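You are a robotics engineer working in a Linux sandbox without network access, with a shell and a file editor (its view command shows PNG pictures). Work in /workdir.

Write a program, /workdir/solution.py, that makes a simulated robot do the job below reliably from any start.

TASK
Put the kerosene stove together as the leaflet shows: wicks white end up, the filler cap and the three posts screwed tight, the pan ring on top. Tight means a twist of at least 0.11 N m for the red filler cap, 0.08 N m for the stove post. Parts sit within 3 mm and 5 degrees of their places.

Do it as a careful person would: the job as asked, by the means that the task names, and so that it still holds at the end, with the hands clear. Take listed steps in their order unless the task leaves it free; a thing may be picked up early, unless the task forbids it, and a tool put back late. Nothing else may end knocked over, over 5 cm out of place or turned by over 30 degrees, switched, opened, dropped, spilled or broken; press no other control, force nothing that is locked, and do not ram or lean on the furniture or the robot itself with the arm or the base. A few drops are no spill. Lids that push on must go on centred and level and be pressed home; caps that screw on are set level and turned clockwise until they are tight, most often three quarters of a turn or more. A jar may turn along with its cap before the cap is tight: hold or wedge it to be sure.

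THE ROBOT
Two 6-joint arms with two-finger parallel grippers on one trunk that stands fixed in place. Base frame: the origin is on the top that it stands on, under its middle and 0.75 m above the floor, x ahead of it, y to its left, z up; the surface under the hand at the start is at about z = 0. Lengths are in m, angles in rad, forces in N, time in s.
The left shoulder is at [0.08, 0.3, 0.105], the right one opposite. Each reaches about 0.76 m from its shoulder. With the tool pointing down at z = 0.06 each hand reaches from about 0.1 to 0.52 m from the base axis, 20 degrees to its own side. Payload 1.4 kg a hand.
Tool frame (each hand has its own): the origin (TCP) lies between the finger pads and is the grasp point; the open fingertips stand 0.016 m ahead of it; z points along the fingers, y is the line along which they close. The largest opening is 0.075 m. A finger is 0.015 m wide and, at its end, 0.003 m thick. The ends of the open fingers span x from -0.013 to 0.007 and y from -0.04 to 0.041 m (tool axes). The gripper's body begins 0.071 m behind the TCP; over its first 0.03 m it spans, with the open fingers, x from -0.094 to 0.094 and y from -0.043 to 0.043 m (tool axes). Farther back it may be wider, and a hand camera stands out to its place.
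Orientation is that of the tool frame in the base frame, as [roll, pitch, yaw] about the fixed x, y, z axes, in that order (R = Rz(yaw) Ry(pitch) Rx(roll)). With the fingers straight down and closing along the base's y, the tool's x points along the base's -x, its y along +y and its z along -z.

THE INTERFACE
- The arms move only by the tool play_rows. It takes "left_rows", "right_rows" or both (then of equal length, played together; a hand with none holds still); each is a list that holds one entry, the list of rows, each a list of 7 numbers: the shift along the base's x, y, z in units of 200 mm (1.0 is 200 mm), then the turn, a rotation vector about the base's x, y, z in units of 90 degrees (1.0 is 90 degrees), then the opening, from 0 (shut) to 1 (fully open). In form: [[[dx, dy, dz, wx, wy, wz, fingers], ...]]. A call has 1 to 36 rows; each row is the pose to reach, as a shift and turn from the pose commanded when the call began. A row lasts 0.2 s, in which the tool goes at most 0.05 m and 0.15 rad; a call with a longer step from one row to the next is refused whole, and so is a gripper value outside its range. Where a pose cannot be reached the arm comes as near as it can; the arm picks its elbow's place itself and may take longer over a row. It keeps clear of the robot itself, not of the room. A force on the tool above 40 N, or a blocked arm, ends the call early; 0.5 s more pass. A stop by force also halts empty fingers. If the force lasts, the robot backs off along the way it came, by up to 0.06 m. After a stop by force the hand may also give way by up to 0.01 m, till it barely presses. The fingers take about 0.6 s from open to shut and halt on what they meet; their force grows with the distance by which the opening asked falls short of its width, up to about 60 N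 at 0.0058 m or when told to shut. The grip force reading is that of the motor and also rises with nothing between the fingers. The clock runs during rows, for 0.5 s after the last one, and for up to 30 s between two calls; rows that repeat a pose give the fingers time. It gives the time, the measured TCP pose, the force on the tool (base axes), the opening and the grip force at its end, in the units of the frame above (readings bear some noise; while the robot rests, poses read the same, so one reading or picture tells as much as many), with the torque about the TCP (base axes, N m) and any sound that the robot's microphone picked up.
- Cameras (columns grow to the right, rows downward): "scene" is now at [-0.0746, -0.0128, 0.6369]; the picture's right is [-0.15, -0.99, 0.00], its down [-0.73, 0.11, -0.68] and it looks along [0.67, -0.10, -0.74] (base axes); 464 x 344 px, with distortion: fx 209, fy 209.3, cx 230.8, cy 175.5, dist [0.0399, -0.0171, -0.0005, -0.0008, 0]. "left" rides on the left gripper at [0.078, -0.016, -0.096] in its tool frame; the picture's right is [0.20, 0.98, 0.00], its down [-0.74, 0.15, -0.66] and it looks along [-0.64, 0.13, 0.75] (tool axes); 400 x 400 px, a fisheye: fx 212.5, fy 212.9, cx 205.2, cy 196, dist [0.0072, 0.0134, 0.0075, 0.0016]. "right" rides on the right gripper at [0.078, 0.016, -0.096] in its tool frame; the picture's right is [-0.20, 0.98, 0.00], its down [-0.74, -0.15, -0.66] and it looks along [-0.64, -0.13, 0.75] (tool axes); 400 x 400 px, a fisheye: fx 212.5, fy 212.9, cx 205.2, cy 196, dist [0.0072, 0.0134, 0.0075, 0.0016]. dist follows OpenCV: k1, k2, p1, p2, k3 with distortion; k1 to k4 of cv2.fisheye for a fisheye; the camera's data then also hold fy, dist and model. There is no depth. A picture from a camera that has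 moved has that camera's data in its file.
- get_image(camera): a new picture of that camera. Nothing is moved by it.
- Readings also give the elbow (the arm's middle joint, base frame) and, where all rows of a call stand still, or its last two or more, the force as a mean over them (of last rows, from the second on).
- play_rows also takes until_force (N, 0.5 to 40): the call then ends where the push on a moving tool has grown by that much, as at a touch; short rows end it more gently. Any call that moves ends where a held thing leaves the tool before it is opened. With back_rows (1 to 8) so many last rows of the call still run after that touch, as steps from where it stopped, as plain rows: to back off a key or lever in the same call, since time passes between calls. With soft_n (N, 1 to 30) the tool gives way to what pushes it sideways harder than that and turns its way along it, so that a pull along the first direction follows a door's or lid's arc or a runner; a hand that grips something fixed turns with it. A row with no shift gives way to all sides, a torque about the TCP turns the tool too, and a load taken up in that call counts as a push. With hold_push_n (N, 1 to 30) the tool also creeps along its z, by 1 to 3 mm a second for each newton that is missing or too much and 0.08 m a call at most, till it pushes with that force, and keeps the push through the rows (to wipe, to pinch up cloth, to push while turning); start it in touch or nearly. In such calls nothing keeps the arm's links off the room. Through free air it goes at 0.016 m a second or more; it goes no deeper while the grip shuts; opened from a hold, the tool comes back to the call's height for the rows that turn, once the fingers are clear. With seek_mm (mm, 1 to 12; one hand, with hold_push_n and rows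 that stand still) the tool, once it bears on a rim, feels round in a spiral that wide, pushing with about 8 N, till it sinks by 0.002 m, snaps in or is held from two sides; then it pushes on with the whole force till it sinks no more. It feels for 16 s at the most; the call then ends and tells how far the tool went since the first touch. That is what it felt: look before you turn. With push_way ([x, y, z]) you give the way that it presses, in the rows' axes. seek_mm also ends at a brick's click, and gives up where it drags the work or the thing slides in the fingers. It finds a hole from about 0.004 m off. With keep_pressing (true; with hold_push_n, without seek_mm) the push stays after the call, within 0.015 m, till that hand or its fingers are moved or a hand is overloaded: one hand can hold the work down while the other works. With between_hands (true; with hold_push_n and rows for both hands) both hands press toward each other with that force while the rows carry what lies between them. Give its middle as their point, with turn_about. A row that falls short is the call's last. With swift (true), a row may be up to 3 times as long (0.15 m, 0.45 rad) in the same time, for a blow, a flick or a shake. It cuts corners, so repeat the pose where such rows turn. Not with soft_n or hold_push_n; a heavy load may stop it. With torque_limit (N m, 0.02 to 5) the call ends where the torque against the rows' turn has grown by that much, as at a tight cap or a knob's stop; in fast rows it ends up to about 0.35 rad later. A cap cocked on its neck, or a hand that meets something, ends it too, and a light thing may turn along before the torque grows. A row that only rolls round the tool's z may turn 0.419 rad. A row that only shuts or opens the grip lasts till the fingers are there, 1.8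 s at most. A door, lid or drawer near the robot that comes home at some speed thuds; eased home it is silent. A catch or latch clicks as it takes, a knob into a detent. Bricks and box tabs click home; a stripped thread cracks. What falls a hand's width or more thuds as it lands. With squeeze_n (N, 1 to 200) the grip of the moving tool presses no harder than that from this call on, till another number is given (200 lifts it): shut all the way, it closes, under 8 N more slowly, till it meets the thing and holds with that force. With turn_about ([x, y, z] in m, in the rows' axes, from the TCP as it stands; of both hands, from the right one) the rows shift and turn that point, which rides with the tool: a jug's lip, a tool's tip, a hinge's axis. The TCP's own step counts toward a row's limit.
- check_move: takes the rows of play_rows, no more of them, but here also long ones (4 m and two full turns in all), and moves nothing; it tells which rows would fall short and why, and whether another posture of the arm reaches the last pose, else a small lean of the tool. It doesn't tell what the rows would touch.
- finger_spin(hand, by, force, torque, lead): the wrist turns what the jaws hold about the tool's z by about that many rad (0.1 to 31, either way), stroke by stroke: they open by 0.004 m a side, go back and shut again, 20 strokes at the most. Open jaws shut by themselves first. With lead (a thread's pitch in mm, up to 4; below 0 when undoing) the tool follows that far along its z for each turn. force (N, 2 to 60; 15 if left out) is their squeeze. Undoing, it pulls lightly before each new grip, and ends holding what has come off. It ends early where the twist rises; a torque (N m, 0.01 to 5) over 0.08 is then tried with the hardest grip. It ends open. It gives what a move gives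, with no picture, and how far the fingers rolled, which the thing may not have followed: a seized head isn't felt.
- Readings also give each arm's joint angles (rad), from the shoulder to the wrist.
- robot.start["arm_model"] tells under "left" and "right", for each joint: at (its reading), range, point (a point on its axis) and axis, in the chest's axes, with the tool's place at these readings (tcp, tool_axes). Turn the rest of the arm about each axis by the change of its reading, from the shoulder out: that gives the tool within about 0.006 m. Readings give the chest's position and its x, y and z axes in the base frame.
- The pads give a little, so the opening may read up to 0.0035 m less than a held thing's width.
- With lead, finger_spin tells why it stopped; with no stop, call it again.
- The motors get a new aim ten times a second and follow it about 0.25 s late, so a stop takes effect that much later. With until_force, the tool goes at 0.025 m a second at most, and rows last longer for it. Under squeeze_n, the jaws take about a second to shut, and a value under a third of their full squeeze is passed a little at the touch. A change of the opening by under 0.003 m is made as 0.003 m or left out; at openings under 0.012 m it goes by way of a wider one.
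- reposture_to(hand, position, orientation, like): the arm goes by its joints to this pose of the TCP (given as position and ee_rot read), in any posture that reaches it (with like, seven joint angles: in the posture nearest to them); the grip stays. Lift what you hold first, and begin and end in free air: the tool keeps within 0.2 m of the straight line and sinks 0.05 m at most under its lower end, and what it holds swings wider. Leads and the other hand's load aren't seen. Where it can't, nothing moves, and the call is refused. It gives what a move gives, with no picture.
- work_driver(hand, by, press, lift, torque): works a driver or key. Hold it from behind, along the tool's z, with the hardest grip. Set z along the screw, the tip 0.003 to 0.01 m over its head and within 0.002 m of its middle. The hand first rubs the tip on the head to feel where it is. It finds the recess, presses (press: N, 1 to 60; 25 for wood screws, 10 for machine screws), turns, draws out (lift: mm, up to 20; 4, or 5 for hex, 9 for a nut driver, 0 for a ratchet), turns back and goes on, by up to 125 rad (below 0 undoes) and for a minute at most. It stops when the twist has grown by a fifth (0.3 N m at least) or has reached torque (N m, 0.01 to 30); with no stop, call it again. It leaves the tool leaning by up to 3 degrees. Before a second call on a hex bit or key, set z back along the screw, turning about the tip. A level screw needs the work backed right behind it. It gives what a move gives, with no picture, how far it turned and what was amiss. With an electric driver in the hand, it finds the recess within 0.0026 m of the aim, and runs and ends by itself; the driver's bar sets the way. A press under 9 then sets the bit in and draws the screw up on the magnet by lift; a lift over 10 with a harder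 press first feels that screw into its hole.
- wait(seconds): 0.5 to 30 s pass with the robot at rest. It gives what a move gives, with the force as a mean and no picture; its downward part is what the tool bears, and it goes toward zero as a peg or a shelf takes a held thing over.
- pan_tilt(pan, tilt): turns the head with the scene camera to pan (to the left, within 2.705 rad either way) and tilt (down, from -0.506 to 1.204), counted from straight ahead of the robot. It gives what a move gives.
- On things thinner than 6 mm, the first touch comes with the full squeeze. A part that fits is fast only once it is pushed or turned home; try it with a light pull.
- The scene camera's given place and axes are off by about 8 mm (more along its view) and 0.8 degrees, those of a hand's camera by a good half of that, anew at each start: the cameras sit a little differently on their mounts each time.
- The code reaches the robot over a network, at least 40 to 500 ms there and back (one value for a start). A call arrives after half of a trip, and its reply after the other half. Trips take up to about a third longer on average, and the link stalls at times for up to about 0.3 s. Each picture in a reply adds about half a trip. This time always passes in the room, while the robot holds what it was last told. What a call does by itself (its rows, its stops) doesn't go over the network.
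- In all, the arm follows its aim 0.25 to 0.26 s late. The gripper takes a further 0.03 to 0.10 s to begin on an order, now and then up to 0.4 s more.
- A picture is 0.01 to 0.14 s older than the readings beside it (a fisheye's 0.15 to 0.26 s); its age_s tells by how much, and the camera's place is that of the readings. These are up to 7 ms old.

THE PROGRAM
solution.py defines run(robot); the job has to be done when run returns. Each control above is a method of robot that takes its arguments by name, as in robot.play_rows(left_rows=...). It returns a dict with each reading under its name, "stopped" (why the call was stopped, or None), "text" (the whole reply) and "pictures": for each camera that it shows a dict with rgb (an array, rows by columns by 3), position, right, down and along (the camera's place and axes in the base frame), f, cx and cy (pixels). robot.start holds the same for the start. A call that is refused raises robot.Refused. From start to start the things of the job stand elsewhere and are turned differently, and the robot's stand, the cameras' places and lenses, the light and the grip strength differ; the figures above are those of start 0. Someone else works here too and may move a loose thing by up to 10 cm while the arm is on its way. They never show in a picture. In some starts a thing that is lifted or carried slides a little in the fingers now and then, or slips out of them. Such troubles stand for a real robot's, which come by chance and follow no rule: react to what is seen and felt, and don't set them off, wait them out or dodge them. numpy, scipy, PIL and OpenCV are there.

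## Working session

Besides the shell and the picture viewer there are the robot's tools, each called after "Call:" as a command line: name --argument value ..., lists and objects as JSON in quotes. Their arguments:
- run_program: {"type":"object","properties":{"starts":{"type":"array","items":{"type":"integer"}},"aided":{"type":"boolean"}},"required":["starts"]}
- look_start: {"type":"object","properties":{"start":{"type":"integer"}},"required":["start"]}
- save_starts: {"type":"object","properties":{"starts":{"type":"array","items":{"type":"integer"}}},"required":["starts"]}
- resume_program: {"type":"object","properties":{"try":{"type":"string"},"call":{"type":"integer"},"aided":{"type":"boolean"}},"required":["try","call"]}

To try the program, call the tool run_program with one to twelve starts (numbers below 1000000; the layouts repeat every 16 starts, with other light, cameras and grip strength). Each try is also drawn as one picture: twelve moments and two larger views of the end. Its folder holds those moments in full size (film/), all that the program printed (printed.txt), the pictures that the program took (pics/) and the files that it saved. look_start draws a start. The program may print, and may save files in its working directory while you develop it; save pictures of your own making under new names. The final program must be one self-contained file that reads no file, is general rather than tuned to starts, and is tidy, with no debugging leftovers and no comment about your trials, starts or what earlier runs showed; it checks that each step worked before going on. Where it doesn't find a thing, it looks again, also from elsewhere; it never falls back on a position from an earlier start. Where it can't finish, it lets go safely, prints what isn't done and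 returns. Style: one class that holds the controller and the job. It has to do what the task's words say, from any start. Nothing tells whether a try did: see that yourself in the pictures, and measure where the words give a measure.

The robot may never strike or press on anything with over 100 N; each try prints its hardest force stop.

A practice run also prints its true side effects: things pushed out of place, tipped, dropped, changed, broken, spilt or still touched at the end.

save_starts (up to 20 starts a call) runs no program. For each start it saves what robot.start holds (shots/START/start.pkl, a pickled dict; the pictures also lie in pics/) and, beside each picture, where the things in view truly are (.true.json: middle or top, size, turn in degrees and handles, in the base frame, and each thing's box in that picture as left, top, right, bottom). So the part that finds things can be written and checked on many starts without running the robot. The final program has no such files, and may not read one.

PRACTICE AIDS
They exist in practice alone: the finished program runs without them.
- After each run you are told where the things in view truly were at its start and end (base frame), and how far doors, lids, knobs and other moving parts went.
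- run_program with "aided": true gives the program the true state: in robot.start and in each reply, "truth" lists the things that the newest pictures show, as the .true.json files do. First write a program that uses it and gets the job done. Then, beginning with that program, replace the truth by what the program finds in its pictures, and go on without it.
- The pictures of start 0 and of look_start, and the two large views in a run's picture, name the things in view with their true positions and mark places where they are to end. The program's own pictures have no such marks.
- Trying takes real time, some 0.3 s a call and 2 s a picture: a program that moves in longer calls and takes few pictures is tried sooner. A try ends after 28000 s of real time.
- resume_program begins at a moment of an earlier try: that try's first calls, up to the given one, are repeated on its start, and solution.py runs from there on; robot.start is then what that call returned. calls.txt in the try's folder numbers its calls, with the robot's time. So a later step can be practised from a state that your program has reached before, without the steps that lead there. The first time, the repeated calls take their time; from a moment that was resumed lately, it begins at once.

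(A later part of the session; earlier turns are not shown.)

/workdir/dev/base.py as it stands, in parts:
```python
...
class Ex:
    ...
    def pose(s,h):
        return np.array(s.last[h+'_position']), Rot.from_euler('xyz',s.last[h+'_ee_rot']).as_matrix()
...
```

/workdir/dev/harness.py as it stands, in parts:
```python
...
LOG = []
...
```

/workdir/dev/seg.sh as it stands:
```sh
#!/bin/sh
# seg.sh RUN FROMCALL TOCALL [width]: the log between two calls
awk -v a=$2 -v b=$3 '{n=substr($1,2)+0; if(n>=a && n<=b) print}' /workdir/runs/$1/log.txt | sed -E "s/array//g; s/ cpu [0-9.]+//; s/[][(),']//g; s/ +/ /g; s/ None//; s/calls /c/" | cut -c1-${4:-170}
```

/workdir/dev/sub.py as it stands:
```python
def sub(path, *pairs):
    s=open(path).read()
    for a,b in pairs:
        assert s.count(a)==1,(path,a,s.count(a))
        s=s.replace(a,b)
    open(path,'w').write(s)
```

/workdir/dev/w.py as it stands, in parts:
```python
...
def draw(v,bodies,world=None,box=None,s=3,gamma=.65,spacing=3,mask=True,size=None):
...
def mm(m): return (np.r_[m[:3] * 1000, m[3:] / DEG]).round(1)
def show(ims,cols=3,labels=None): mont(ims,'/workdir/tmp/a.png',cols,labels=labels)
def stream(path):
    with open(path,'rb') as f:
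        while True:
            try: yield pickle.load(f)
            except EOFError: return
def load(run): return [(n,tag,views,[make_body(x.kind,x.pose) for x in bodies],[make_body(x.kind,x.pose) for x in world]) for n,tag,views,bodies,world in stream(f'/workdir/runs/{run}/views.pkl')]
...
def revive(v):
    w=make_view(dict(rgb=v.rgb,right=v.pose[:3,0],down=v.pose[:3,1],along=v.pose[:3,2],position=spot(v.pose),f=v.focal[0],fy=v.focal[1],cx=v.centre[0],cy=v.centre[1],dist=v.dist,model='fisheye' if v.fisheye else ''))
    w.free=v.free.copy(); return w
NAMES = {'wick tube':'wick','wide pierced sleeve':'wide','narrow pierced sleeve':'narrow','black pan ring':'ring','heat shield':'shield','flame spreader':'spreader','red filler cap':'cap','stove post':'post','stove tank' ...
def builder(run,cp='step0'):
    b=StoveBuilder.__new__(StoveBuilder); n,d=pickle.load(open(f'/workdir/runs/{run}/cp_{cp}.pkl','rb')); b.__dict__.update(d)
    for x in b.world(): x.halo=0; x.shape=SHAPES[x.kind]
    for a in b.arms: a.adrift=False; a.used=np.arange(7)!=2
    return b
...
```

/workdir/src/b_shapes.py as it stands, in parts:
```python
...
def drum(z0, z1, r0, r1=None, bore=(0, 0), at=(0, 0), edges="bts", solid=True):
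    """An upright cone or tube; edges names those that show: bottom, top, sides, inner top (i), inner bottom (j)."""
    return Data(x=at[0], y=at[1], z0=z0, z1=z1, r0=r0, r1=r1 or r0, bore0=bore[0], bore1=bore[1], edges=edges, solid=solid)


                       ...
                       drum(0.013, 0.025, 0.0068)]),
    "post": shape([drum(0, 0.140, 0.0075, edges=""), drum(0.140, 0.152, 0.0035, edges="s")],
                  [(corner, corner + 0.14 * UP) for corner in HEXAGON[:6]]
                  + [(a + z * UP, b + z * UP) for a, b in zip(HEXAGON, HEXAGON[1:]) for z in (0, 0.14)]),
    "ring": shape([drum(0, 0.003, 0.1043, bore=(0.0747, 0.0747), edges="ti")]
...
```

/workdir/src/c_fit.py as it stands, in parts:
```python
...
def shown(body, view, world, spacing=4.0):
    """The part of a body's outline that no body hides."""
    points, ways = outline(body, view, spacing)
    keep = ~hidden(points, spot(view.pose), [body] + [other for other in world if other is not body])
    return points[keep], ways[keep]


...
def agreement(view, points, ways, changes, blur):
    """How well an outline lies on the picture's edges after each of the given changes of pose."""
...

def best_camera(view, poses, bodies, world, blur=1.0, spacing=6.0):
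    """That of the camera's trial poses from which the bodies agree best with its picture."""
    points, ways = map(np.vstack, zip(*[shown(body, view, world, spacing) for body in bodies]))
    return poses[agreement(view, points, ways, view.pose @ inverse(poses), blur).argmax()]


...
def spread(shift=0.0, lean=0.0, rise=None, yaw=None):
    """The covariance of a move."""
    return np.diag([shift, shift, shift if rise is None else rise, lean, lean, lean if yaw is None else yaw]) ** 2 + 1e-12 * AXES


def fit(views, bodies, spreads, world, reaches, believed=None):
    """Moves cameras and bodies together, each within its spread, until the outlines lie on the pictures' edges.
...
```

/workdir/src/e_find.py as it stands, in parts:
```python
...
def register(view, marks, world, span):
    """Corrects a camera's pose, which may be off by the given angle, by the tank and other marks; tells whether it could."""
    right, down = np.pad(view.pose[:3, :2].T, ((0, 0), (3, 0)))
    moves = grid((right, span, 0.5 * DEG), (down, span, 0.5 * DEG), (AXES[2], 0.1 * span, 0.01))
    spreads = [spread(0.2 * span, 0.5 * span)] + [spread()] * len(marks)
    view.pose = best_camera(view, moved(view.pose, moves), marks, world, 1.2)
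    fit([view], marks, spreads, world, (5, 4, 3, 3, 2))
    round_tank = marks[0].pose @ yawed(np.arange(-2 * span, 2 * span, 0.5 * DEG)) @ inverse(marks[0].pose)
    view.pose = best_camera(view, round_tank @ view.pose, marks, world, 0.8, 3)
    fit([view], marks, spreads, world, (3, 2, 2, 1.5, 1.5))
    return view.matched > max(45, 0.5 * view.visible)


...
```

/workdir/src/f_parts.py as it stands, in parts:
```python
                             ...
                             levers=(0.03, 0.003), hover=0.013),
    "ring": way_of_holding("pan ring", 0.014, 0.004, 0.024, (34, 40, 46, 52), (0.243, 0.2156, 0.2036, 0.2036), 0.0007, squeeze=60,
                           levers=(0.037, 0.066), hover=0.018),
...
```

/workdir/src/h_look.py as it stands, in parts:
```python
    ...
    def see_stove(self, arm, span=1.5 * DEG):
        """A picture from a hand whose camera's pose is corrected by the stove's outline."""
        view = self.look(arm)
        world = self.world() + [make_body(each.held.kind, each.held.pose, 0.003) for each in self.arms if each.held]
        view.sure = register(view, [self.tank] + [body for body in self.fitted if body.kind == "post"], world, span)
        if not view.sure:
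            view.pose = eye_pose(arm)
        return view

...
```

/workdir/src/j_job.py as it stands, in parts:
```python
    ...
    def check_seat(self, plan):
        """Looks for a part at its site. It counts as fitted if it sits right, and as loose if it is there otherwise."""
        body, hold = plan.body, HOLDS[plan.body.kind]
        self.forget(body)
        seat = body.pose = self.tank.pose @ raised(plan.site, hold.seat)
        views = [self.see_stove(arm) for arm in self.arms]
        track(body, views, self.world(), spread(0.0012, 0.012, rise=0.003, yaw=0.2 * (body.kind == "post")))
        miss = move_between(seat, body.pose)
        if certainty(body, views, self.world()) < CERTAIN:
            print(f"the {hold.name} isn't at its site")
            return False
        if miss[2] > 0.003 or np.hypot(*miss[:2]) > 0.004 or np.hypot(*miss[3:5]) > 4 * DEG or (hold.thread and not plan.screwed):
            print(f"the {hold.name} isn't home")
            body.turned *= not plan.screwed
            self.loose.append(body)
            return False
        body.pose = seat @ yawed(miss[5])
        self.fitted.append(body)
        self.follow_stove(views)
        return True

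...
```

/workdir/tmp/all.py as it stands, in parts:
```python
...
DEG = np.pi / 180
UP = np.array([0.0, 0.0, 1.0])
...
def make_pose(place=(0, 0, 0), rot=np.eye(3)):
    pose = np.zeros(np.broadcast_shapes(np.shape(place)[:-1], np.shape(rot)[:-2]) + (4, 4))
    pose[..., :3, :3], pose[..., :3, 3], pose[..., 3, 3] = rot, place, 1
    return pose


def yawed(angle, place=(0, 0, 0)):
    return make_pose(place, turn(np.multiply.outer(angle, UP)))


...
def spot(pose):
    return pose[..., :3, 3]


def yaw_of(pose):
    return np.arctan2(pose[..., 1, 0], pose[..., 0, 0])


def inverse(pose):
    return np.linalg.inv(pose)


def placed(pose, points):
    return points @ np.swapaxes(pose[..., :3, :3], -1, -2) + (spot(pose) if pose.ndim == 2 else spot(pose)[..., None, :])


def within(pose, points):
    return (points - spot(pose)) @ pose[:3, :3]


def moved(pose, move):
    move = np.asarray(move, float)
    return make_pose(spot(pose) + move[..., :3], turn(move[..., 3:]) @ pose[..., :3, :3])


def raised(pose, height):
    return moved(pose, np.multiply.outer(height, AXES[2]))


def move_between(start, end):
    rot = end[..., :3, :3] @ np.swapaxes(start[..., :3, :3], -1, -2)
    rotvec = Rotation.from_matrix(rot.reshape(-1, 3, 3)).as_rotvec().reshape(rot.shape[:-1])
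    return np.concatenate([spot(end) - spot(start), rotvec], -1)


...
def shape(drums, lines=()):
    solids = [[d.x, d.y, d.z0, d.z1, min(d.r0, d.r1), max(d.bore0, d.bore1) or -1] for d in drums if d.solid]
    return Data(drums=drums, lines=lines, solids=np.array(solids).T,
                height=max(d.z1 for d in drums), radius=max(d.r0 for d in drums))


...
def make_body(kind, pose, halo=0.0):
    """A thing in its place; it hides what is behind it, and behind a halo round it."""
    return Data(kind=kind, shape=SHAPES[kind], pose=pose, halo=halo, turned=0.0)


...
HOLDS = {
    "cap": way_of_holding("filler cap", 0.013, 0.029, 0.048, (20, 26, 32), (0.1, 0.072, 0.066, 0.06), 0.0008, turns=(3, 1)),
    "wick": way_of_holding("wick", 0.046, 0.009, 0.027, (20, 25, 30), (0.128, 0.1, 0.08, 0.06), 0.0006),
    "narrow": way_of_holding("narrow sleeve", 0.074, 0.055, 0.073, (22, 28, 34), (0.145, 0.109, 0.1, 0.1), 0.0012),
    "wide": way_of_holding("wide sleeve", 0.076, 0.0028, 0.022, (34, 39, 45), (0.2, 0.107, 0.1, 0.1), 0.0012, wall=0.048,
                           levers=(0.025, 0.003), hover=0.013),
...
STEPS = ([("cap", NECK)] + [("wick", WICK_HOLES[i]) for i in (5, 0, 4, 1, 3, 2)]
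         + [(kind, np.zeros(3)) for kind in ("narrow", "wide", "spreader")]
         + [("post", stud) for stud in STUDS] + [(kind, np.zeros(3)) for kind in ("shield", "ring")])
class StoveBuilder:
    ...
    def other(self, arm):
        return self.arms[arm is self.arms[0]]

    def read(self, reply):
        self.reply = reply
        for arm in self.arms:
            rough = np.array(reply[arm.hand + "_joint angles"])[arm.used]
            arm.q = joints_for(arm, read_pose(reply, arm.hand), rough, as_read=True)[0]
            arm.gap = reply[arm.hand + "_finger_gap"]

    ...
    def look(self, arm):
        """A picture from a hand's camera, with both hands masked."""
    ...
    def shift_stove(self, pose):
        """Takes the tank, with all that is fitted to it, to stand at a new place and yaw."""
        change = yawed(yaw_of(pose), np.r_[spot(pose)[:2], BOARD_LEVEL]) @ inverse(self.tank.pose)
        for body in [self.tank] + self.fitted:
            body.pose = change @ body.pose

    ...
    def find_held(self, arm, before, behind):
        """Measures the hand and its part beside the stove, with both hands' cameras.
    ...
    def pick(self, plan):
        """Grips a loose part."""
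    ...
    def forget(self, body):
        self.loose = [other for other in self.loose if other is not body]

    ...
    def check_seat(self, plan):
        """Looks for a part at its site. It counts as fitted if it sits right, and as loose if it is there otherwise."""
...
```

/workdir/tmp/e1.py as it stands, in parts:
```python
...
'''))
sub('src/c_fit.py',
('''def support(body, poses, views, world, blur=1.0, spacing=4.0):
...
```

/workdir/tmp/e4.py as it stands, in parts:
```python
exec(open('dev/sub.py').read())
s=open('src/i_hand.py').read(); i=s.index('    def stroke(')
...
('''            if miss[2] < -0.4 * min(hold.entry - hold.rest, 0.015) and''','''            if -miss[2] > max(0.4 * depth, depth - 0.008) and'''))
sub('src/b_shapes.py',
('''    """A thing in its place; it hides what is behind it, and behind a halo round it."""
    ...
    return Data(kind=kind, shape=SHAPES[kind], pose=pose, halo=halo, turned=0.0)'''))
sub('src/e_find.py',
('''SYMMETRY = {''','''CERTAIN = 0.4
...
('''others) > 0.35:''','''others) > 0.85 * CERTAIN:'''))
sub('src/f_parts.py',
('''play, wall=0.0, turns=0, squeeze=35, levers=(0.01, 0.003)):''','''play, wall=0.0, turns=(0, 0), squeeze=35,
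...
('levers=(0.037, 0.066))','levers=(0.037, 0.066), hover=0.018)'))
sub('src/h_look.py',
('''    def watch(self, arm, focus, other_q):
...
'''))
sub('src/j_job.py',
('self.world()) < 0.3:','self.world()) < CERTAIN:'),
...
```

```bash
cd /workdir && cat dev/g14.py dev/g15.py dev/g21.py
```

```text
# overlay pictures: run:call ...
exec(open('/workdir/dev/w.py').read())
ims=[]; lab=[]
for a in sys.argv[1:]:
  run,want=a.split(':'); want=[int(x) for x in want.split(',')]
  for n,tag,views,bodies,world in stream(f'/workdir/runs/{run}/views.pkl'):
    if n in want:
        bodies=[make_body(x.kind,x.pose) for x in bodies]; world=[make_body(x.kind,x.pose) for x in world]; b=bodies[0]
        world=[x for x in world if not(x.kind==b.kind and np.linalg.norm(spot(x.pose)-spot(b.pose))<.01)]
        for v in views[:2]:
            v=revive(v); v.rgb=v.rgb*(0.7+0.3*v.free[...,None]); c=spot(b.pose)+UP*b.shape.height/2; r=int(np.clip(1.5*max(b.shape.radius,b.shape.height/2)*212/np.linalg.norm(c-spot(v.pose))+25,45,190))
            ims.append(draw(v,bodies+[world[0]],bodies+world,around(v,c,r),size=640 if len(sys.argv)<4 else 500,spacing=5)); lab.append(f'{run[9:]} {n} {tag}')
show(ims,2 if len(ims)<=4 else 3,lab)
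# re-tracks held parts of a run from scattered priors
exec(open('/workdir/dev/w.py').read()); import re
kinds=sys.argv[2].split(','); rng=np.random.default_rng(1)
for run in sorted(glob.glob(f'/workdir/runs/{sys.argv[1]}*')):
    run=os.path.basename(run); tr={int(l[1:l.index(']')]):re.sub(r"[][(),']|array",'',l[l.index('TRUE')+5:]).strip() for l in open(f'/workdir/runs/{run}/log.txt') if 'find_held' in l and 'TRUE' in l}; seen={}
    for n,tag,views,bodies,world in stream(f'/workdir/runs/{run}/views.pkl'):
        k=bodies[0].kind
        if tag!='held' or k not in kinds: continue
        seen[k]=seen.get(k,0)+1
        if seen[k]>4: continue
        views=[revive(v) for v in views]; world=[make_body(x.kind,x.pose) for x in world]; out=[]
        for rep in range(2):
            b=make_body(k,moved(bodies[0].pose,rng.normal(size=6)*[.001,.001,.001,.015,.015,0])); V=[Data(**vars(v)) for v in views]
            track(b,V,world,spread(.002,.025,yaw=.01)); r=inverse(world[0].pose)@b.pose; t=np.arccos(r[2,2])
            out.append(f"{(placed(r,UP*b.shape.height/2)[:2]*1000).round(1)} low {1000*(r[2,3]-np.sin(t)*b.shape.radius):.1f} tilt {t/DEG:.1f} {V[0].matched}/{V[0].visible} {V[1].matched}/{V[1].visible}")
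        print(run[4:],n,k,'|',' | '.join(out),'| TRUE',re.sub(' +',' ',tr.get(n,'')))
# draws the stove's marks on logged pictures: run, checkpoint, calls
exec(open('/workdir/dev/w.py').read())
run,cp=sys.argv[1:3]; want=[int(a) for a in sys.argv[3:]]; b=builder(run,cp); S=stream(f'/workdir/runs/{run}/log.pkl'); st=next(S); ims=[]; lab=[]
for n,name,kw,o in S:
    if n>max(want): break
    if 'left_position' in o and n>min(want)-5: b.read(o)
    if n in want and name=='get_image':
        for p in o['pictures'].values(): p['rgb']=cv2.imdecode(p['rgb'],1)
        b.robot=Data(get_image=lambda camera:o); a=b.arms[kw['camera']=='right']; v=b.see_stove(a)
        v.rgb=v.rgb*(0.6+0.4*v.free[...,None]); ims.append(draw(v,[b.tank]+[x for x in b.fitted if x.kind=='post'],b.world(),size=640)); lab.append(f'{n} {a.hand} {v.matched}/{v.visible}')
show(ims,2,lab)
```

```bash
cd /workdir && cp -r src old/src_015 && python3 - <<'E'
import json,glob
t=json.load(open(glob.glob('shots/200/pics/*scene.true.json')[0]))['things']
for x in t: print({k:v for k,v in x.items() if k not in('box',)})
E
dev/seg.sh 015_start36 332 420 200
```

```text
{'name': 'stove tank', 'centre': [0.32, -0.05, 0.064], 'size': [0.236, 0.236, 0.109], 'yaw': -90.0, 'tilt': 0, 'foot_top_z': [0.009, 0.118]}
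{'name': 'wick tube', 'centre': [0.26, 0.12, 0.066], 'size': [0.01, 0.01, 0.06], 'yaw': -90.0, 'tilt': 0, 'foot_top_z': [0.036, 0.096]}
{'name': 'wick tube', 'centre': [0.26, 0.162, 0.066], 'size': [0.01, 0.01, 0.06], 'yaw': -90.0, 'tilt': 0, 'foot_top_z': [0.036, 0.096]}
{'name': 'wick tube', 'centre': [0.26, 0.33, 0.066], 'size': [0.01, 0.01, 0.06], 'yaw': -90.0, 'tilt': 0, 'foot_top_z': [0.036, 0.096]}
{'name': 'wick tube', 'centre': [0.26, 0.204, 0.066], 'size': [0.01, 0.01, 0.06], 'yaw': -90.0, 'tilt': 0, 'foot_top_z': [0.036, 0.096]}
{'name': 'wick tube', 'centre': [0.26, 0.246, 0.066], 'size': [0.01, 0.01, 0.06], 'yaw': -90.0, 'tilt': 0, 'foot_top_z': [0.036, 0.096]}
{'name': 'wide pierced sleeve', 'centre': [0.27, -0.405, 0.052], 'size': [0.099, 0.099, 0.085], 'yaw': 0.0, 'tilt': 0, 'foot_top_z': [0.009, 0.094]}
{'name': 'wick tube', 'centre': [0.26, 0.288, 0.066], 'size': [0.01, 0.01, 0.06], 'yaw': -90.0, 'tilt': 0, 'foot_top_z': [0.036, 0.096]}
{'name': 'narrow pierced sleeve', 'centre': [0.255, -0.295, 0.052], 'size': [0.057, 0.057, 0.085], 'yaw': 0.0, 'tilt': 0, 'foot_top_z': [0.009, 0.094]}
{'name': 'black pan ring', 'centre': [0.44, -0.325, 0.02], 'size': [0.208, 0.208, 0.022], 'yaw': -90.0, 'tilt': 0, 'foot_top_z': [0.009, 0.031]}
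{'name': 'heat shield', 'centre': [0.385, 0.27, 0.056], 'size': [0.124, 0.124, 0.094], 'yaw': 0.0, 'tilt': 0, 'foot_top_z': [0.009, 0.103]}
{'name': 'flame spreader', 'centre': [0.23, -0.215, 0.022], 'size': [0.062, 0.062, 0.025], 'yaw': 0.0, 'tilt': 0, 'foot_top_z': [0.009, 0.034]}
{'name': 'red filler cap', 'centre': [0.365, 0.135, 0.017], 'size': [0.03, 0.03, 0.016], 'yaw': 0.0, 'tilt': 0, 'foot_top_z': [0.009, 0.025]}
{'name': 'stove post', 'centre': [0.487, 0.03, 0.085], 'size': [0.015, 0.017, 0.152], 'yaw': -90.0, 'tilt': 0, 'foot_top_z': [0.009, 0.161]}
{'name': 'stove post', 'centre': [0.487, -0.05, 0.085], 'size': [0.015, 0.017, 0.152], 'yaw': -90.0, 'tilt': 0, 'foot_top_z': [0.009, 0.161]}
{'name': 'stove post', 'centre': [0.487, -0.13, 0.085], 'size': [0.015, 0.017, 0.152], 'yaw': -90.0, 'tilt': 0, 'foot_top_z': [0.009, 0.161]}
332 travel c1 right -5.2 2.3 -3.7 t 701.4
334 glide c1 right True 0.6 3.1 5.2 -0.3 -0.1 0.3
339 settle c5 -2.2 -0.6 -1.5 -2.9 2.7 0.7
340 set_fingers c1 right gap 0.0143 28.3
340 picked cert 0.64 166.7 -80. -2.6 0.1 0. 59.5 gap 0.0143 TRUE 168. -81. 0 tilt 0 
341 lift c1 right 0.045 z 0.176
342 travel c1 left 0.1 1.3 0.2 t 719.4
344 travel c1 right -1.1 2. -4.4 t 722.7
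346 glide c1 right True 0.9 2.6 -3.1 0.3 0.5 0.1
348 find_held c2 reg 48/55 46/55 229/295 84 93 111 131 at 93.3 3.4 86.3 0.8 -0.2 40.4 pinch -2.3 0.3 121.3 TRUE 95. 3. 87 tilt 0 
353 settle c5 0.1 0.2 -1.5 -0.4 1. 1.2
355 find_held c2 reg 53/60 228/297 106 120 113 130 at 90.8 -0.1 85.1 0.5 -0.3 41.3 pinch -3.5 0.4 122.4 TRUE 92. 0. 85 tilt 0 
357 settle c2 0.3 0. -0.6 -0.2 1. 1.3
359 glide c1 right True 0.4 -0.5 2.4 0.5 -0.1 -0.2
361 find_held c2 reg 54/62 211/277 77 84 108 131 at 88.9 -4.2 67.2 0.6 -0.5 37.2 pinch -2.5 0.2 124. TRUE 90. 0. 69 tilt 0 
362 glide c1 right True -0.3 -2.2 -8. -0.6 1.3 -0.6
364 find_held c2 reg 51/60 222/290 80 107 115 132 at 90.5 -2.1 78.1 1.3 -1.5 38.4 pinch -1.2 -0.3 125.9 TRUE 92. 4. 81 tilt 1 
369 settle c5 0.1 0.1 0. 2.1 -0.5 -2.2
371 find_held c2 reg 49/59 226/291 67 87 104 133 at 89.4 -3.9 79.9 2.2 -1.9 35.5 pinch -0.6 -0.4 127.6 TRUE 91. 5. 84 tilt 2 
374 settle c3 -0.2 -0. -0.6 3.3 -0.2 -5.9
376 find_held c2 reg UNSURE44/47 223/290 51 67 88 134 at 89.6 0. 80.5 3.2 -2.1 34.3 pinch 0.1 -0.5 128.1 TRUE 91. 8. 85 tilt 2 
380 settle c4 -0.3 -0.5 -0.2 3.5 -0.3 -5.8
382 find_held c2 reg UNSURE40/47 234/293 52 75 90 134 at 89.2 -0.8 81. 3.4 -2.2 34.4 pinch 0.9 -0.7 128.3 TRUE 91. 8. 86 tilt 3 
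384 settle c2 -0. -0. -0.2 3.6 -0.6 -5.4
386 glide c1 right True 1. 0.1 1. 0.4 -0.3 -0.3
388 find_held c2 reg 48/59 208/276 53 78 124 139 at 93.2 6. 68.8 0.6 -1. 42.5 pinch -1.8 -0.2 128.8 TRUE 95. 14. 72 tilt 1 
389 glide c1 right True 1.5 0.6 1.6 0.8 -0.4 -0.2
391 find_held c2 reg UNSURE39/46 228/301 82 100 121 138 at 91.6 1.3 89.7 0.4 -0.4 40. pinch -1.9 -0.3 128.2 TRUE 94. 11. 92 tilt 1 
393 settle c2 0.2 0.3 1.9 -0.7 1.2 0.5
395 find_held c2 reg UNSURE38/45 227/302 83 101 113 137 at 90.5 -0.2 89.4 0.1 -0.2 40.6 pinch -2.1 -0.2 128.3 TRUE 93. 10. 92 tilt 2 
397 settle c2 -0.6 0.1 1. -0.8 1.4 0.8
399 glide c1 right True 0.2 0.6 7.1 0.6 -0.6 0.1
401 find_held c2 reg UNSURE39/59 220/281 54 77 113 139 at 91. 1.3 73. 0.3 -0.6 40.3 pinch -2.4 -0.2 128.5 TRUE 93. 10. 76 tilt 1 
401 put c60 t 783.4
402 travel c1 left -0.2 -1.5 3. t 789.3
403 stroke c1 True 60 60 gap 0.0146 8.3 6.1 9.6 2.5 -1.4 t 792.7
403 PRINT the right hand cant reach its goal
404 travel c1 right 3. -1.1 0.6 t 797.6
406 find_stove c3 333.3 -56. 9. 0. 0. -0.2 reg 125/154 188/224
406 === PICK post right score 1.18 pitch 42 az 40 40 sweep 120 90. -0. 73. t 797.6
407 travel c1 right -1.2 1. 2.1 t 802.9
408 picked cert 0.32 87.1 25. 73. 0. 0. 39.8 gap 0.0405 TRUE 168. -1. 0 tilt 0 
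408 PRINT the post isnt where it was
409 travel c1 right -0.9 -0.5 5.6 t 807.0
411 find_stove c3 333.5 -55.4 9. 0. -0. -0.4 reg 134/165 184/234
412 travel c1 right 0.4 -0.5 -1.6 t 811.6
414 PRINT the post isnt at its site
414 SEAT post reg 132/165 221/266 cert 0.21 7.4 -4.1 -3.7 2.7 2.3 78.3 TRUE 138. -59. -4 tilt 90 yaw 169.0 tank 0.32 -0.049 -90.0 mine 333.5 -55.4 -0.4 t 811.6 
415 travel c1 right 1.8 1.1 -1. t 816.1
417 travel c1 right 2.3 1.2 3.4 t 819.4
418 travel c1 left -1.1 1.8 -3.1 t 823.4
419 look_for c5 post 167. 79.5 -0. -0. -0. 1.6 post 167.9 -0.4 -0. 0. 0. -0.9 post -131.4 15.5 -0. -0. 0. -21.4
419 === PICK post right score 1.16 pitch 42 az 38 40 sweep 120 -131.4 15.5 -0. t 823.4
420 travel c1 left -0.9 -0.1 1.5 t 828.5
```

```bash
cd /workdir && cat > dev/g22.py <<'E'
# whole pictures of an event with all outlines: run:call ...
exec(open('/workdir/dev/w.py').read())
ims=[]; lab=[]
for a in sys.argv[1:]:
  run,want=a.split(':'); want=[int(x) for x in want.split(',')]
  for n,tag,views,bodies,world in stream(f'/workdir/runs/{run}/views.pkl'):
    if n in want:
        bodies=[make_body(x.kind,x.pose) for x in bodies]; world=[make_body(x.kind,x.pose) for x in world]; b=bodies[0]
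        world=[x for x in world if not(x.kind==b.kind and np.linalg.norm(spot(x.pose)-spot(b.pose))<.01)]
        for v in views[:2]:
            print(n,'eye in tank frame',mm(np.r_[within(world[0].pose,spot(v.pose)),0,0,0])[:3])
            v=revive(v); v.rgb=v.rgb*(0.7+0.3*v.free[...,None])
            ims.append(draw(v,bodies+[x for x in world if x.kind not in('wick','rack') and np.linalg.norm(spot(x.pose)[:2]-spot(world[0].pose)[:2])<.11],bodies+world,size=700,spacing=5)); lab.append(f'{run[9:]} {n} {tag}')
show(ims,2,lab)
E
python3 dev/g22.py 015_start36:391
```

```text
391 eye in tank frame [-29.  -69.1 261.1]
391 eye in tank frame [116.5 183.8 149.2]
```

View /workdir/tmp/a.png

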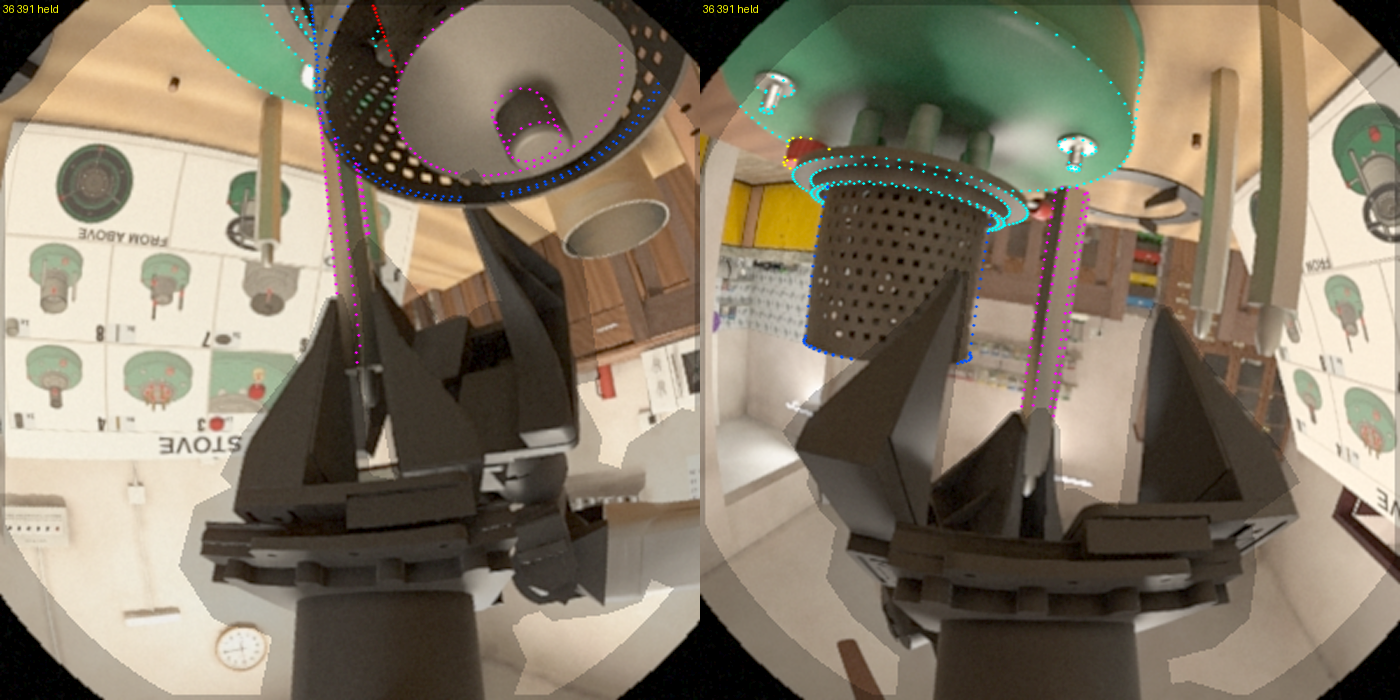

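```bash
cd /workdir && cat > dev/r1.py <<'E'
# replays find_held and check_seat of logged runs with the present code: r1.py RUNGLOB kinds [v]
exec(open('/workdir/dev/w.py').read()); import re,builtins
kinds=sys.argv[2].split(','); verbose=len(sys.argv)>3; rng=np.random.default_rng(1)
said=[]; print=lambda *a,**k: said.append(' '.join(map(str,a))); P=builtins.print
REG=[]; _reg=register
def register(view,*a):
    r=_reg(view,*a); REG.append('%s%d/%d'%('' if r else 'U',view.matched,view.visible)); return r
CERT=[]; _cert=certainty
def certainty(body,*a):
    r=_cert(body,*a); CERT.append((r,body.pose)); return r
def true_of(b,body,T):
    tank=[t for t in T if t['name']=='stove tank']; C=[t for t in T if NAMES.get(t['name'])==body.kind]
    if not tank or not C: return None
    R=yawed(-(tank[0]['yaw']+90)*DEG)[:2,:2]; c=np.array(tank[0]['centre'][:2]); me=within(b.tank.pose,placed(body.pose,UP*body.shape.height/2))
    t=min(C,key=lambda t:np.linalg.norm(R@(t['centre'][:2]-c)-me[:2])); return np.r_[R@(t['centre'][:2]-c),t['centre'][2]-.009],t['tilt']
ERR={}
for run in sorted(glob.glob(f'/workdir/runs/{sys.argv[1]}')):
    run=os.path.basename(run); S=stream(f'/workdir/runs/{run}/log.pkl'); st=next(S); LOG={n:(name,kw,o) for n,name,kw,o in S}
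    text=open(f'/workdir/runs/{run}/log.txt').read().split('\n'); num=lambda l:int(l[1:l.index(']')])
    picks=[(num(l),l.split()[3],l.split()[4]) for l in text if '=== PICK' in l]; cps={num(l):int(l.split('step')[1]) for l in text if 'checkpoint step' in l}
    b=builder(run,'step7'); first=[n for n in cps if cps[n]==7][0]; cursor=[0]
    def goto(n):
        while 'left_position' not in LOG[n][2]: n-=1
        b.read(LOG[n][2])
    def image(camera):
        for k in (cursor[0],cursor[0]-1,cursor[0]+1):
            name,kw,o=LOG[k]
            if name=='get_image' and kw['camera']==camera: return {'pictures':{camera:{**o['pictures'][camera],'rgb':cv2.imdecode(o['pictures'][camera]['rgb'],1)}}}
    b.robot=Data(get_image=image); last=None
    def truth_at(n):
        out=[]
        for k in (n,n-1): out+=[t for t in LOG[k][2].get('truth') or []]
        return out
    for n,tag,views,bodies,world in stream(f'/workdir/runs/{run}/views.pkl'):
        if n<=first or tag=='pick': continue
        kind=bodies[0].kind; pick=[p for p in picks if p[0]<n][-1]; step=cps[max(c for c in cps if c<n)]; arm=b.arms[pick[2]=='right']
        if len(b.fitted)>step: continue
        if tag=='held' and kind not in kinds: continue
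        goto(n)
        if tag=='seat':
            for a in b.arms: a.held=None; a.bias=np.eye(4)
            if b.fitted and last is None: pass
            site=make_pose(STEPS[step][1]*[1,1,0]); cursor[0]=n
            if kind in('post','ring'): site=site@yawed(yaw_of(inverse(world[0].pose)@bodies[0].pose)+(.15*rng.normal() if kind=='post' else 0))
            if kind=='ring': site=yawed(np.round(yaw_of(site)/(120*DEG))*120*DEG)
            b.shift_stove(world[0].pose); b.loose=[make_body(x.kind,x.pose) for x in world[1:] if np.hypot(*within(world[0].pose,spot(x.pose))[:2])>.12]
            plan=Data(body=make_body(kind,np.eye(4)),site=site,screwed=True,arm=arm); REG.clear(); CERT.clear(); said.clear(); seat=b.tank.pose@raised(site,HOLDS[kind].seat)
            ok=b.check_seat(plan); t=true_of(b,plan.body,truth_at(n))
            if kind in kinds: P(run[9:],n,'SEAT',kind,ok,' '.join(REG),'|',' | '.join('%.2f %s'%(c,mm(move_between(seat,p))) for c,p in CERT),'| true',t and ((t[0]-np.r_[spot(site)[:2],HOLDS[kind].seat+plan.body.shape.height/2])*1000).round(),t and t[1])
            if not ok and step+1 in cps.values() and not any(c>n and cps[c]==step for c in cps) and not any(n<p[0]<[c for c in cps if cps[c]==step+1][0] for p in picks):
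                plan.body.pose=seat; b.forget(plan.body); b.fitted.append(plan.body)
            last=None; continue
        b.shift_stove(world[0].pose); b.loose=[make_body(x.kind,x.pose) for x in world[1:] if np.hypot(*within(world[0].pose,spot(x.pose))[:2])>.12]
        if last!=pick:
            last=pick; arm.bias=np.eye(4); b.other(arm).held=None; arm.held=make_body(kind,bodies[0].pose)
            arm.grip=inverse(views[0].pose@inverse(moved(arm.mount,arm.errors[2])))@bodies[0].pose
            ims=[k for k in range(pick[0],n-1) if k in LOG and LOG[k][0]=='get_image']
            own=[k for k in ims if LOG[k][1]['camera']==arm.hand][-1]; side=[k for k in ims if LOG[k][1]['camera']==b.other(arm).hand and k<own][-1]
            cursor[0]=own; before=b.look(arm); cursor[0]=side; behind=b.look(b.other(arm))
        cursor[0]=n; REG.clear()
        try: r=b.find_held(arm,before,behind)
        except RuntimeError as e: P(run[9:],n,kind,e); continue
        t=true_of(b,arm.held,truth_at(n)); me=within(b.tank.pose,placed(arm.held.pose,UP*arm.held.shape.height/2)); old=within(world[0].pose,placed(bodies[0].pose,UP*arm.held.shape.height/2))
        if t:
            e,eo=(me-t[0])*1000,(old-t[0])*1000; ERR.setdefault((kind,step),[]).append(np.r_[e,eo])
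            if verbose or np.hypot(*e[:2])>2.5: P(run[9:],n,kind,arm.hand,' '.join(REG),[(v.matched,v.visible) for v in r],'err',e.round(1),'old',eo.round(1),'tilt %.1f true %d'%(np.arccos(arm.held.pose[2,2])/DEG,t[1]))
for k,e in sorted(ERR.items()):
    e=np.array(e); a,o=np.hypot(e[:,0],e[:,1]),np.hypot(e[:,3],e[:,4]); P(k,len(e),'new med %.1f 90%% %.1f max %.1f z %.1f+-%.1f'%(np.median(a),np.percentile(a,90),a.max(),e[:,2].mean(),e[:,2].std()),'old med %.1f 90%% %.1f max %.1f z %.1f+-%.1f'%(np.median(o),np.percentile(o,90),o.max(),e[:,5].mean(),e[:,5].std()))
E
time python3 dev/r1.py '015_start36' post v 2>&1 | tail -20 | cut -c1-200
```

```text
36 348 post right 54/61 232/299 [(85, 93), (114, 131)] err [-1.5 -1.9 -0.4] old [-1.6 -2.4 -0.7] tilt 0.8 true 0
36 355 post right 52/60 228/297 [(108, 121), (115, 131)] err [-1.3 -2.4  0.1] old [-1.3 -2.4  0.1] tilt 0.5 true 0
36 361 post right 49/59 213/277 [(73, 80), (112, 132)] err [-1.6 -5.6 -2.1] old [-1.5 -5.2 -1.8] tilt 0.9 true 0
36 364 post right 51/59 222/290 [(79, 107), (112, 131)] err [-2.8 -8.6 -3.1] old [-2.7 -8.4 -3. ] tilt 1.9 true 1
36 371 post right 48/59 226/291 [(69, 88), (94, 132)] err [ -3.1 -12.5  -4.3] old [ -3.1 -12.4  -4.2] tilt 2.8 true 2
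36 376 post right U44/47 222/290 [(50, 67), (87, 135)] err [ -2.8 -12.9  -4.7] old [ -2.8 -12.9  -4.7] tilt 3.9 true 2
36 382 post right U40/47 234/293 [(51, 74), (91, 134)] err [ -3.3 -13.9  -5.2] old [ -3.2 -13.9  -5.2] tilt 4.1 true 3
36 388 post right 49/59 208/276 [(54, 79), (124, 140)] err [-2.7 -9.2 -3.2] old [-2.7 -9.2 -3.2] tilt 1.1 true 1
36 391 post right U34/45 228/301 [(82, 100), (120, 136)] err [ -2.7 -10.4  -3.4] old [ -2.6 -10.4  -3.3] tilt 0.6 true 1
36 395 post right U38/45 227/302 [(82, 100), (113, 137)] err [-2.7 -9.4 -2.6] old [-2.7 -9.4 -2.6] tilt 0.2 true 2
36 401 post right U40/59 220/281 [(54, 77), (114, 139)] err [-2.6 -9.4 -3. ] old [-2.6 -9.4 -3. ] tilt 0.7 true 1
36 414 SEAT post False 131/165 221/266 | 0.20 [  6.6  -4.9  -7.7   3.8   1.9 116.6] | true [  48.  -59. -133.] 90
('post', 10) 11 new med 9.7 90% 13.2 max 14.3 z -2.9+-1.6 old med 9.7 90% 13.2 max 14.3 z -2.9+-1.5
real	0m13.359s
user	0m12.344s
sys	0m1.312s
```

```bash
cd /workdir && python3 - <<'E'
exec(open('dev/sub.py').read())
sub('src/b_shapes.py',
('''drum(0, 0.140, 0.0075, edges=""), drum(0.140, 0.152, 0.0035, edges="s")''','''drum(0, 0.138, 0.0075, edges=""), drum(0.138, 0.152, 0.0035, edges="s")'''),
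('corner + 0.14 * UP','corner + 0.138 * UP'),('for z in (0, 0.14)','for z in (0, 0.138)'))
sub('src/f_parts.py',('(0.243, 0.2156, 0.2036, 0.2036)','(0.243, 0.2156, 0.2017, 0.2017)'))
sub('src/c_fit.py',
('''def best_camera(view, poses, bodies, world, blur=1.0, spacing=6.0):
    """That of the camera's trial poses from which the bodies agree best with its picture."""
    points, ways = map(np.vstack, zip(*[shown(body, view, world, spacing) for body in bodies]))
    return poses[agreement(view, points, ways, view.pose @ inverse(poses), blur).argmax()]
''','''def best_camera(view, poses, costs, bodies, world, blur, spacing):
    """That of the camera's trial poses from which the bodies agree best with its picture, counting their costs."""
    points, ways = map(np.vstack, zip(*[shown(body, view, world, spacing) for body in bodies]))
    return poses[(agreement(view, points, ways, view.pose @ inverse(poses), blur) - costs).argmax()]
'''))
sub('src/e_find.py',
('''    spreads = [spread(0.2 * span, 0.5 * span)] + [spread()] * len(marks)
    view.pose = best_camera(view, moved(view.pose, moves), marks, world, 1.2)
    fit([view], marks, spreads, world, (5, 4, 3, 3, 2))
    round_tank = marks[0].pose @ yawed(np.arange(-2 * span, 2 * span, 0.5 * DEG)) @ inverse(marks[0].pose)
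    view.pose = best_camera(view, round_tank @ view.pose, marks, world, 0.8, 3)
    fit([view], marks, spreads, world, (3, 2, 2, 1.5, 1.5))
''','''    marks = [Data(**vars(mark)) for mark in marks]
    spreads = [spread(0.15 * span, 0.5 * span), spread()] + [spread(0.0004, 0.002)] * (len(marks) - 1)
    view.pose = best_camera(view, moved(view.pose, moves), 2 * (moves ** 2).sum(1) / span ** 2, marks, world, 1.2, 6)
    fit([view], marks, spreads, world, (5, 4, 3, 3, 2))
    angles = np.arange(-2 * span, 2.01 * span, 0.5 * DEG)
    round_tank = marks[0].pose @ yawed(angles) @ inverse(marks[0].pose)
    view.pose = best_camera(view, round_tank @ view.pose, 3 * (angles / span) ** 2, marks, world, 0.8, 3)
    fit([view], marks, spreads, world, (3, 2, 2, 1.5, 1.5))
'''))
sub('src/h_look.py',
('''[self.tank] + [body for body in self.fitted if body.kind == "post"], world, span)''','''[self.tank] + [body for body in self.fitted if body.kind != "wick"], world, span)'''))
sub('src/j_job.py',
('''        body.pose = seat @ yawed(miss[5])
''','''        body.pose = moved(seat, miss * ([0, 0, 0, 0, 0, 1] if hold.thread else [1, 1, 1, 0, 0, 0]))
'''))
E
grep -n "def shown" -A6 src/c_fit.py | head -8
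time python3 dev/r1.py '015_start36' post v 2>&1 | tail -20 | cut -c1-200
```

```text
52:def shown(body, view, world, spacing=4.0):
53-    """The part of a body's outline that no body hides."""
54-    points, ways = outline(body, view, spacing)
55-    keep = ~hidden(points, spot(view.pose), [body] + [other for other in world if other is not body])
56-    return points[keep], ways[keep]
57-
58-
36 348 post right 226/330 318/393 [(85, 92), (117, 131)] err [-1.2 -1.3 -0.3] old [-1.6 -2.4 -0.7] tilt 0.4 true 0
36 355 post right 266/353 313/393 [(112, 130), (113, 129)] err [-1.  -1.4  0.3] old [-1.3 -2.4  0.1] tilt 0.3 true 0
36 361 post right 234/355 297/369 [(73, 77), (108, 129)] err [-0.3  0.6  0.2] old [-1.5 -5.2 -1.8] tilt 0.3 true 0
36 364 post right 236/356 306/382 [(78, 91), (116, 133)] err [-1.   0.6  0.1] old [-2.7 -8.4 -3. ] tilt 0.8 true 1
36 371 post right 275/371 309/382 [(58, 80), (115, 134)] err [-0.6  1.   0.5] old [ -3.1 -12.4  -4.2] tilt 1.8 true 2
36 376 post right 272/362 302/381 [(40, 54), (119, 135)] err [-0.4 -0.2 -0. ] old [ -2.8 -12.9  -4.7] tilt 2.7 true 2
36 382 post right 265/356 309/384 [(38, 50), (121, 135)] err [-0.4  0.6  0.1] old [ -3.2 -13.9  -5.2] tilt 2.9 true 3
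36 388 post right 257/359 287/364 [(53, 64), (126, 143)] err [-1.1  0.   0.2] old [-2.7 -9.2 -3.2] tilt 0.7 true 1
36 391 post right 249/317 306/390 [(69, 85), (120, 136)] err [-0.8 -0.1 -0.2] old [ -2.6 -10.4  -3.3] tilt 0.6 true 1
36 395 post right 249/325 307/390 [(62, 83), (114, 138)] err [-0.8  0.1  0.4] old [ -2.7 -10.4  -2.6] tilt 1.1 true 2
36 401 post right 255/367 290/371 [(45, 63), (115, 138)] err [-0.8  0.3  0.3] old [-2.6 -9.4 -3. ] tilt 0.9 true 1
36 414 SEAT post False 191/229 439/546 | 0.20 [ 10.9   1.   -5.7   3.8  -2.3 113.9] | true [ 78.  -1. -64.] 0
('post', 10) 11 new med 0.9 90% 1.7 max 1.7 z 0.1+-0.2 old med 9.8 90% 13.2 max 14.3 z -2.9+-1.5
real	0m16.713s
user	0m15.600s
sys	0m1.464s
```

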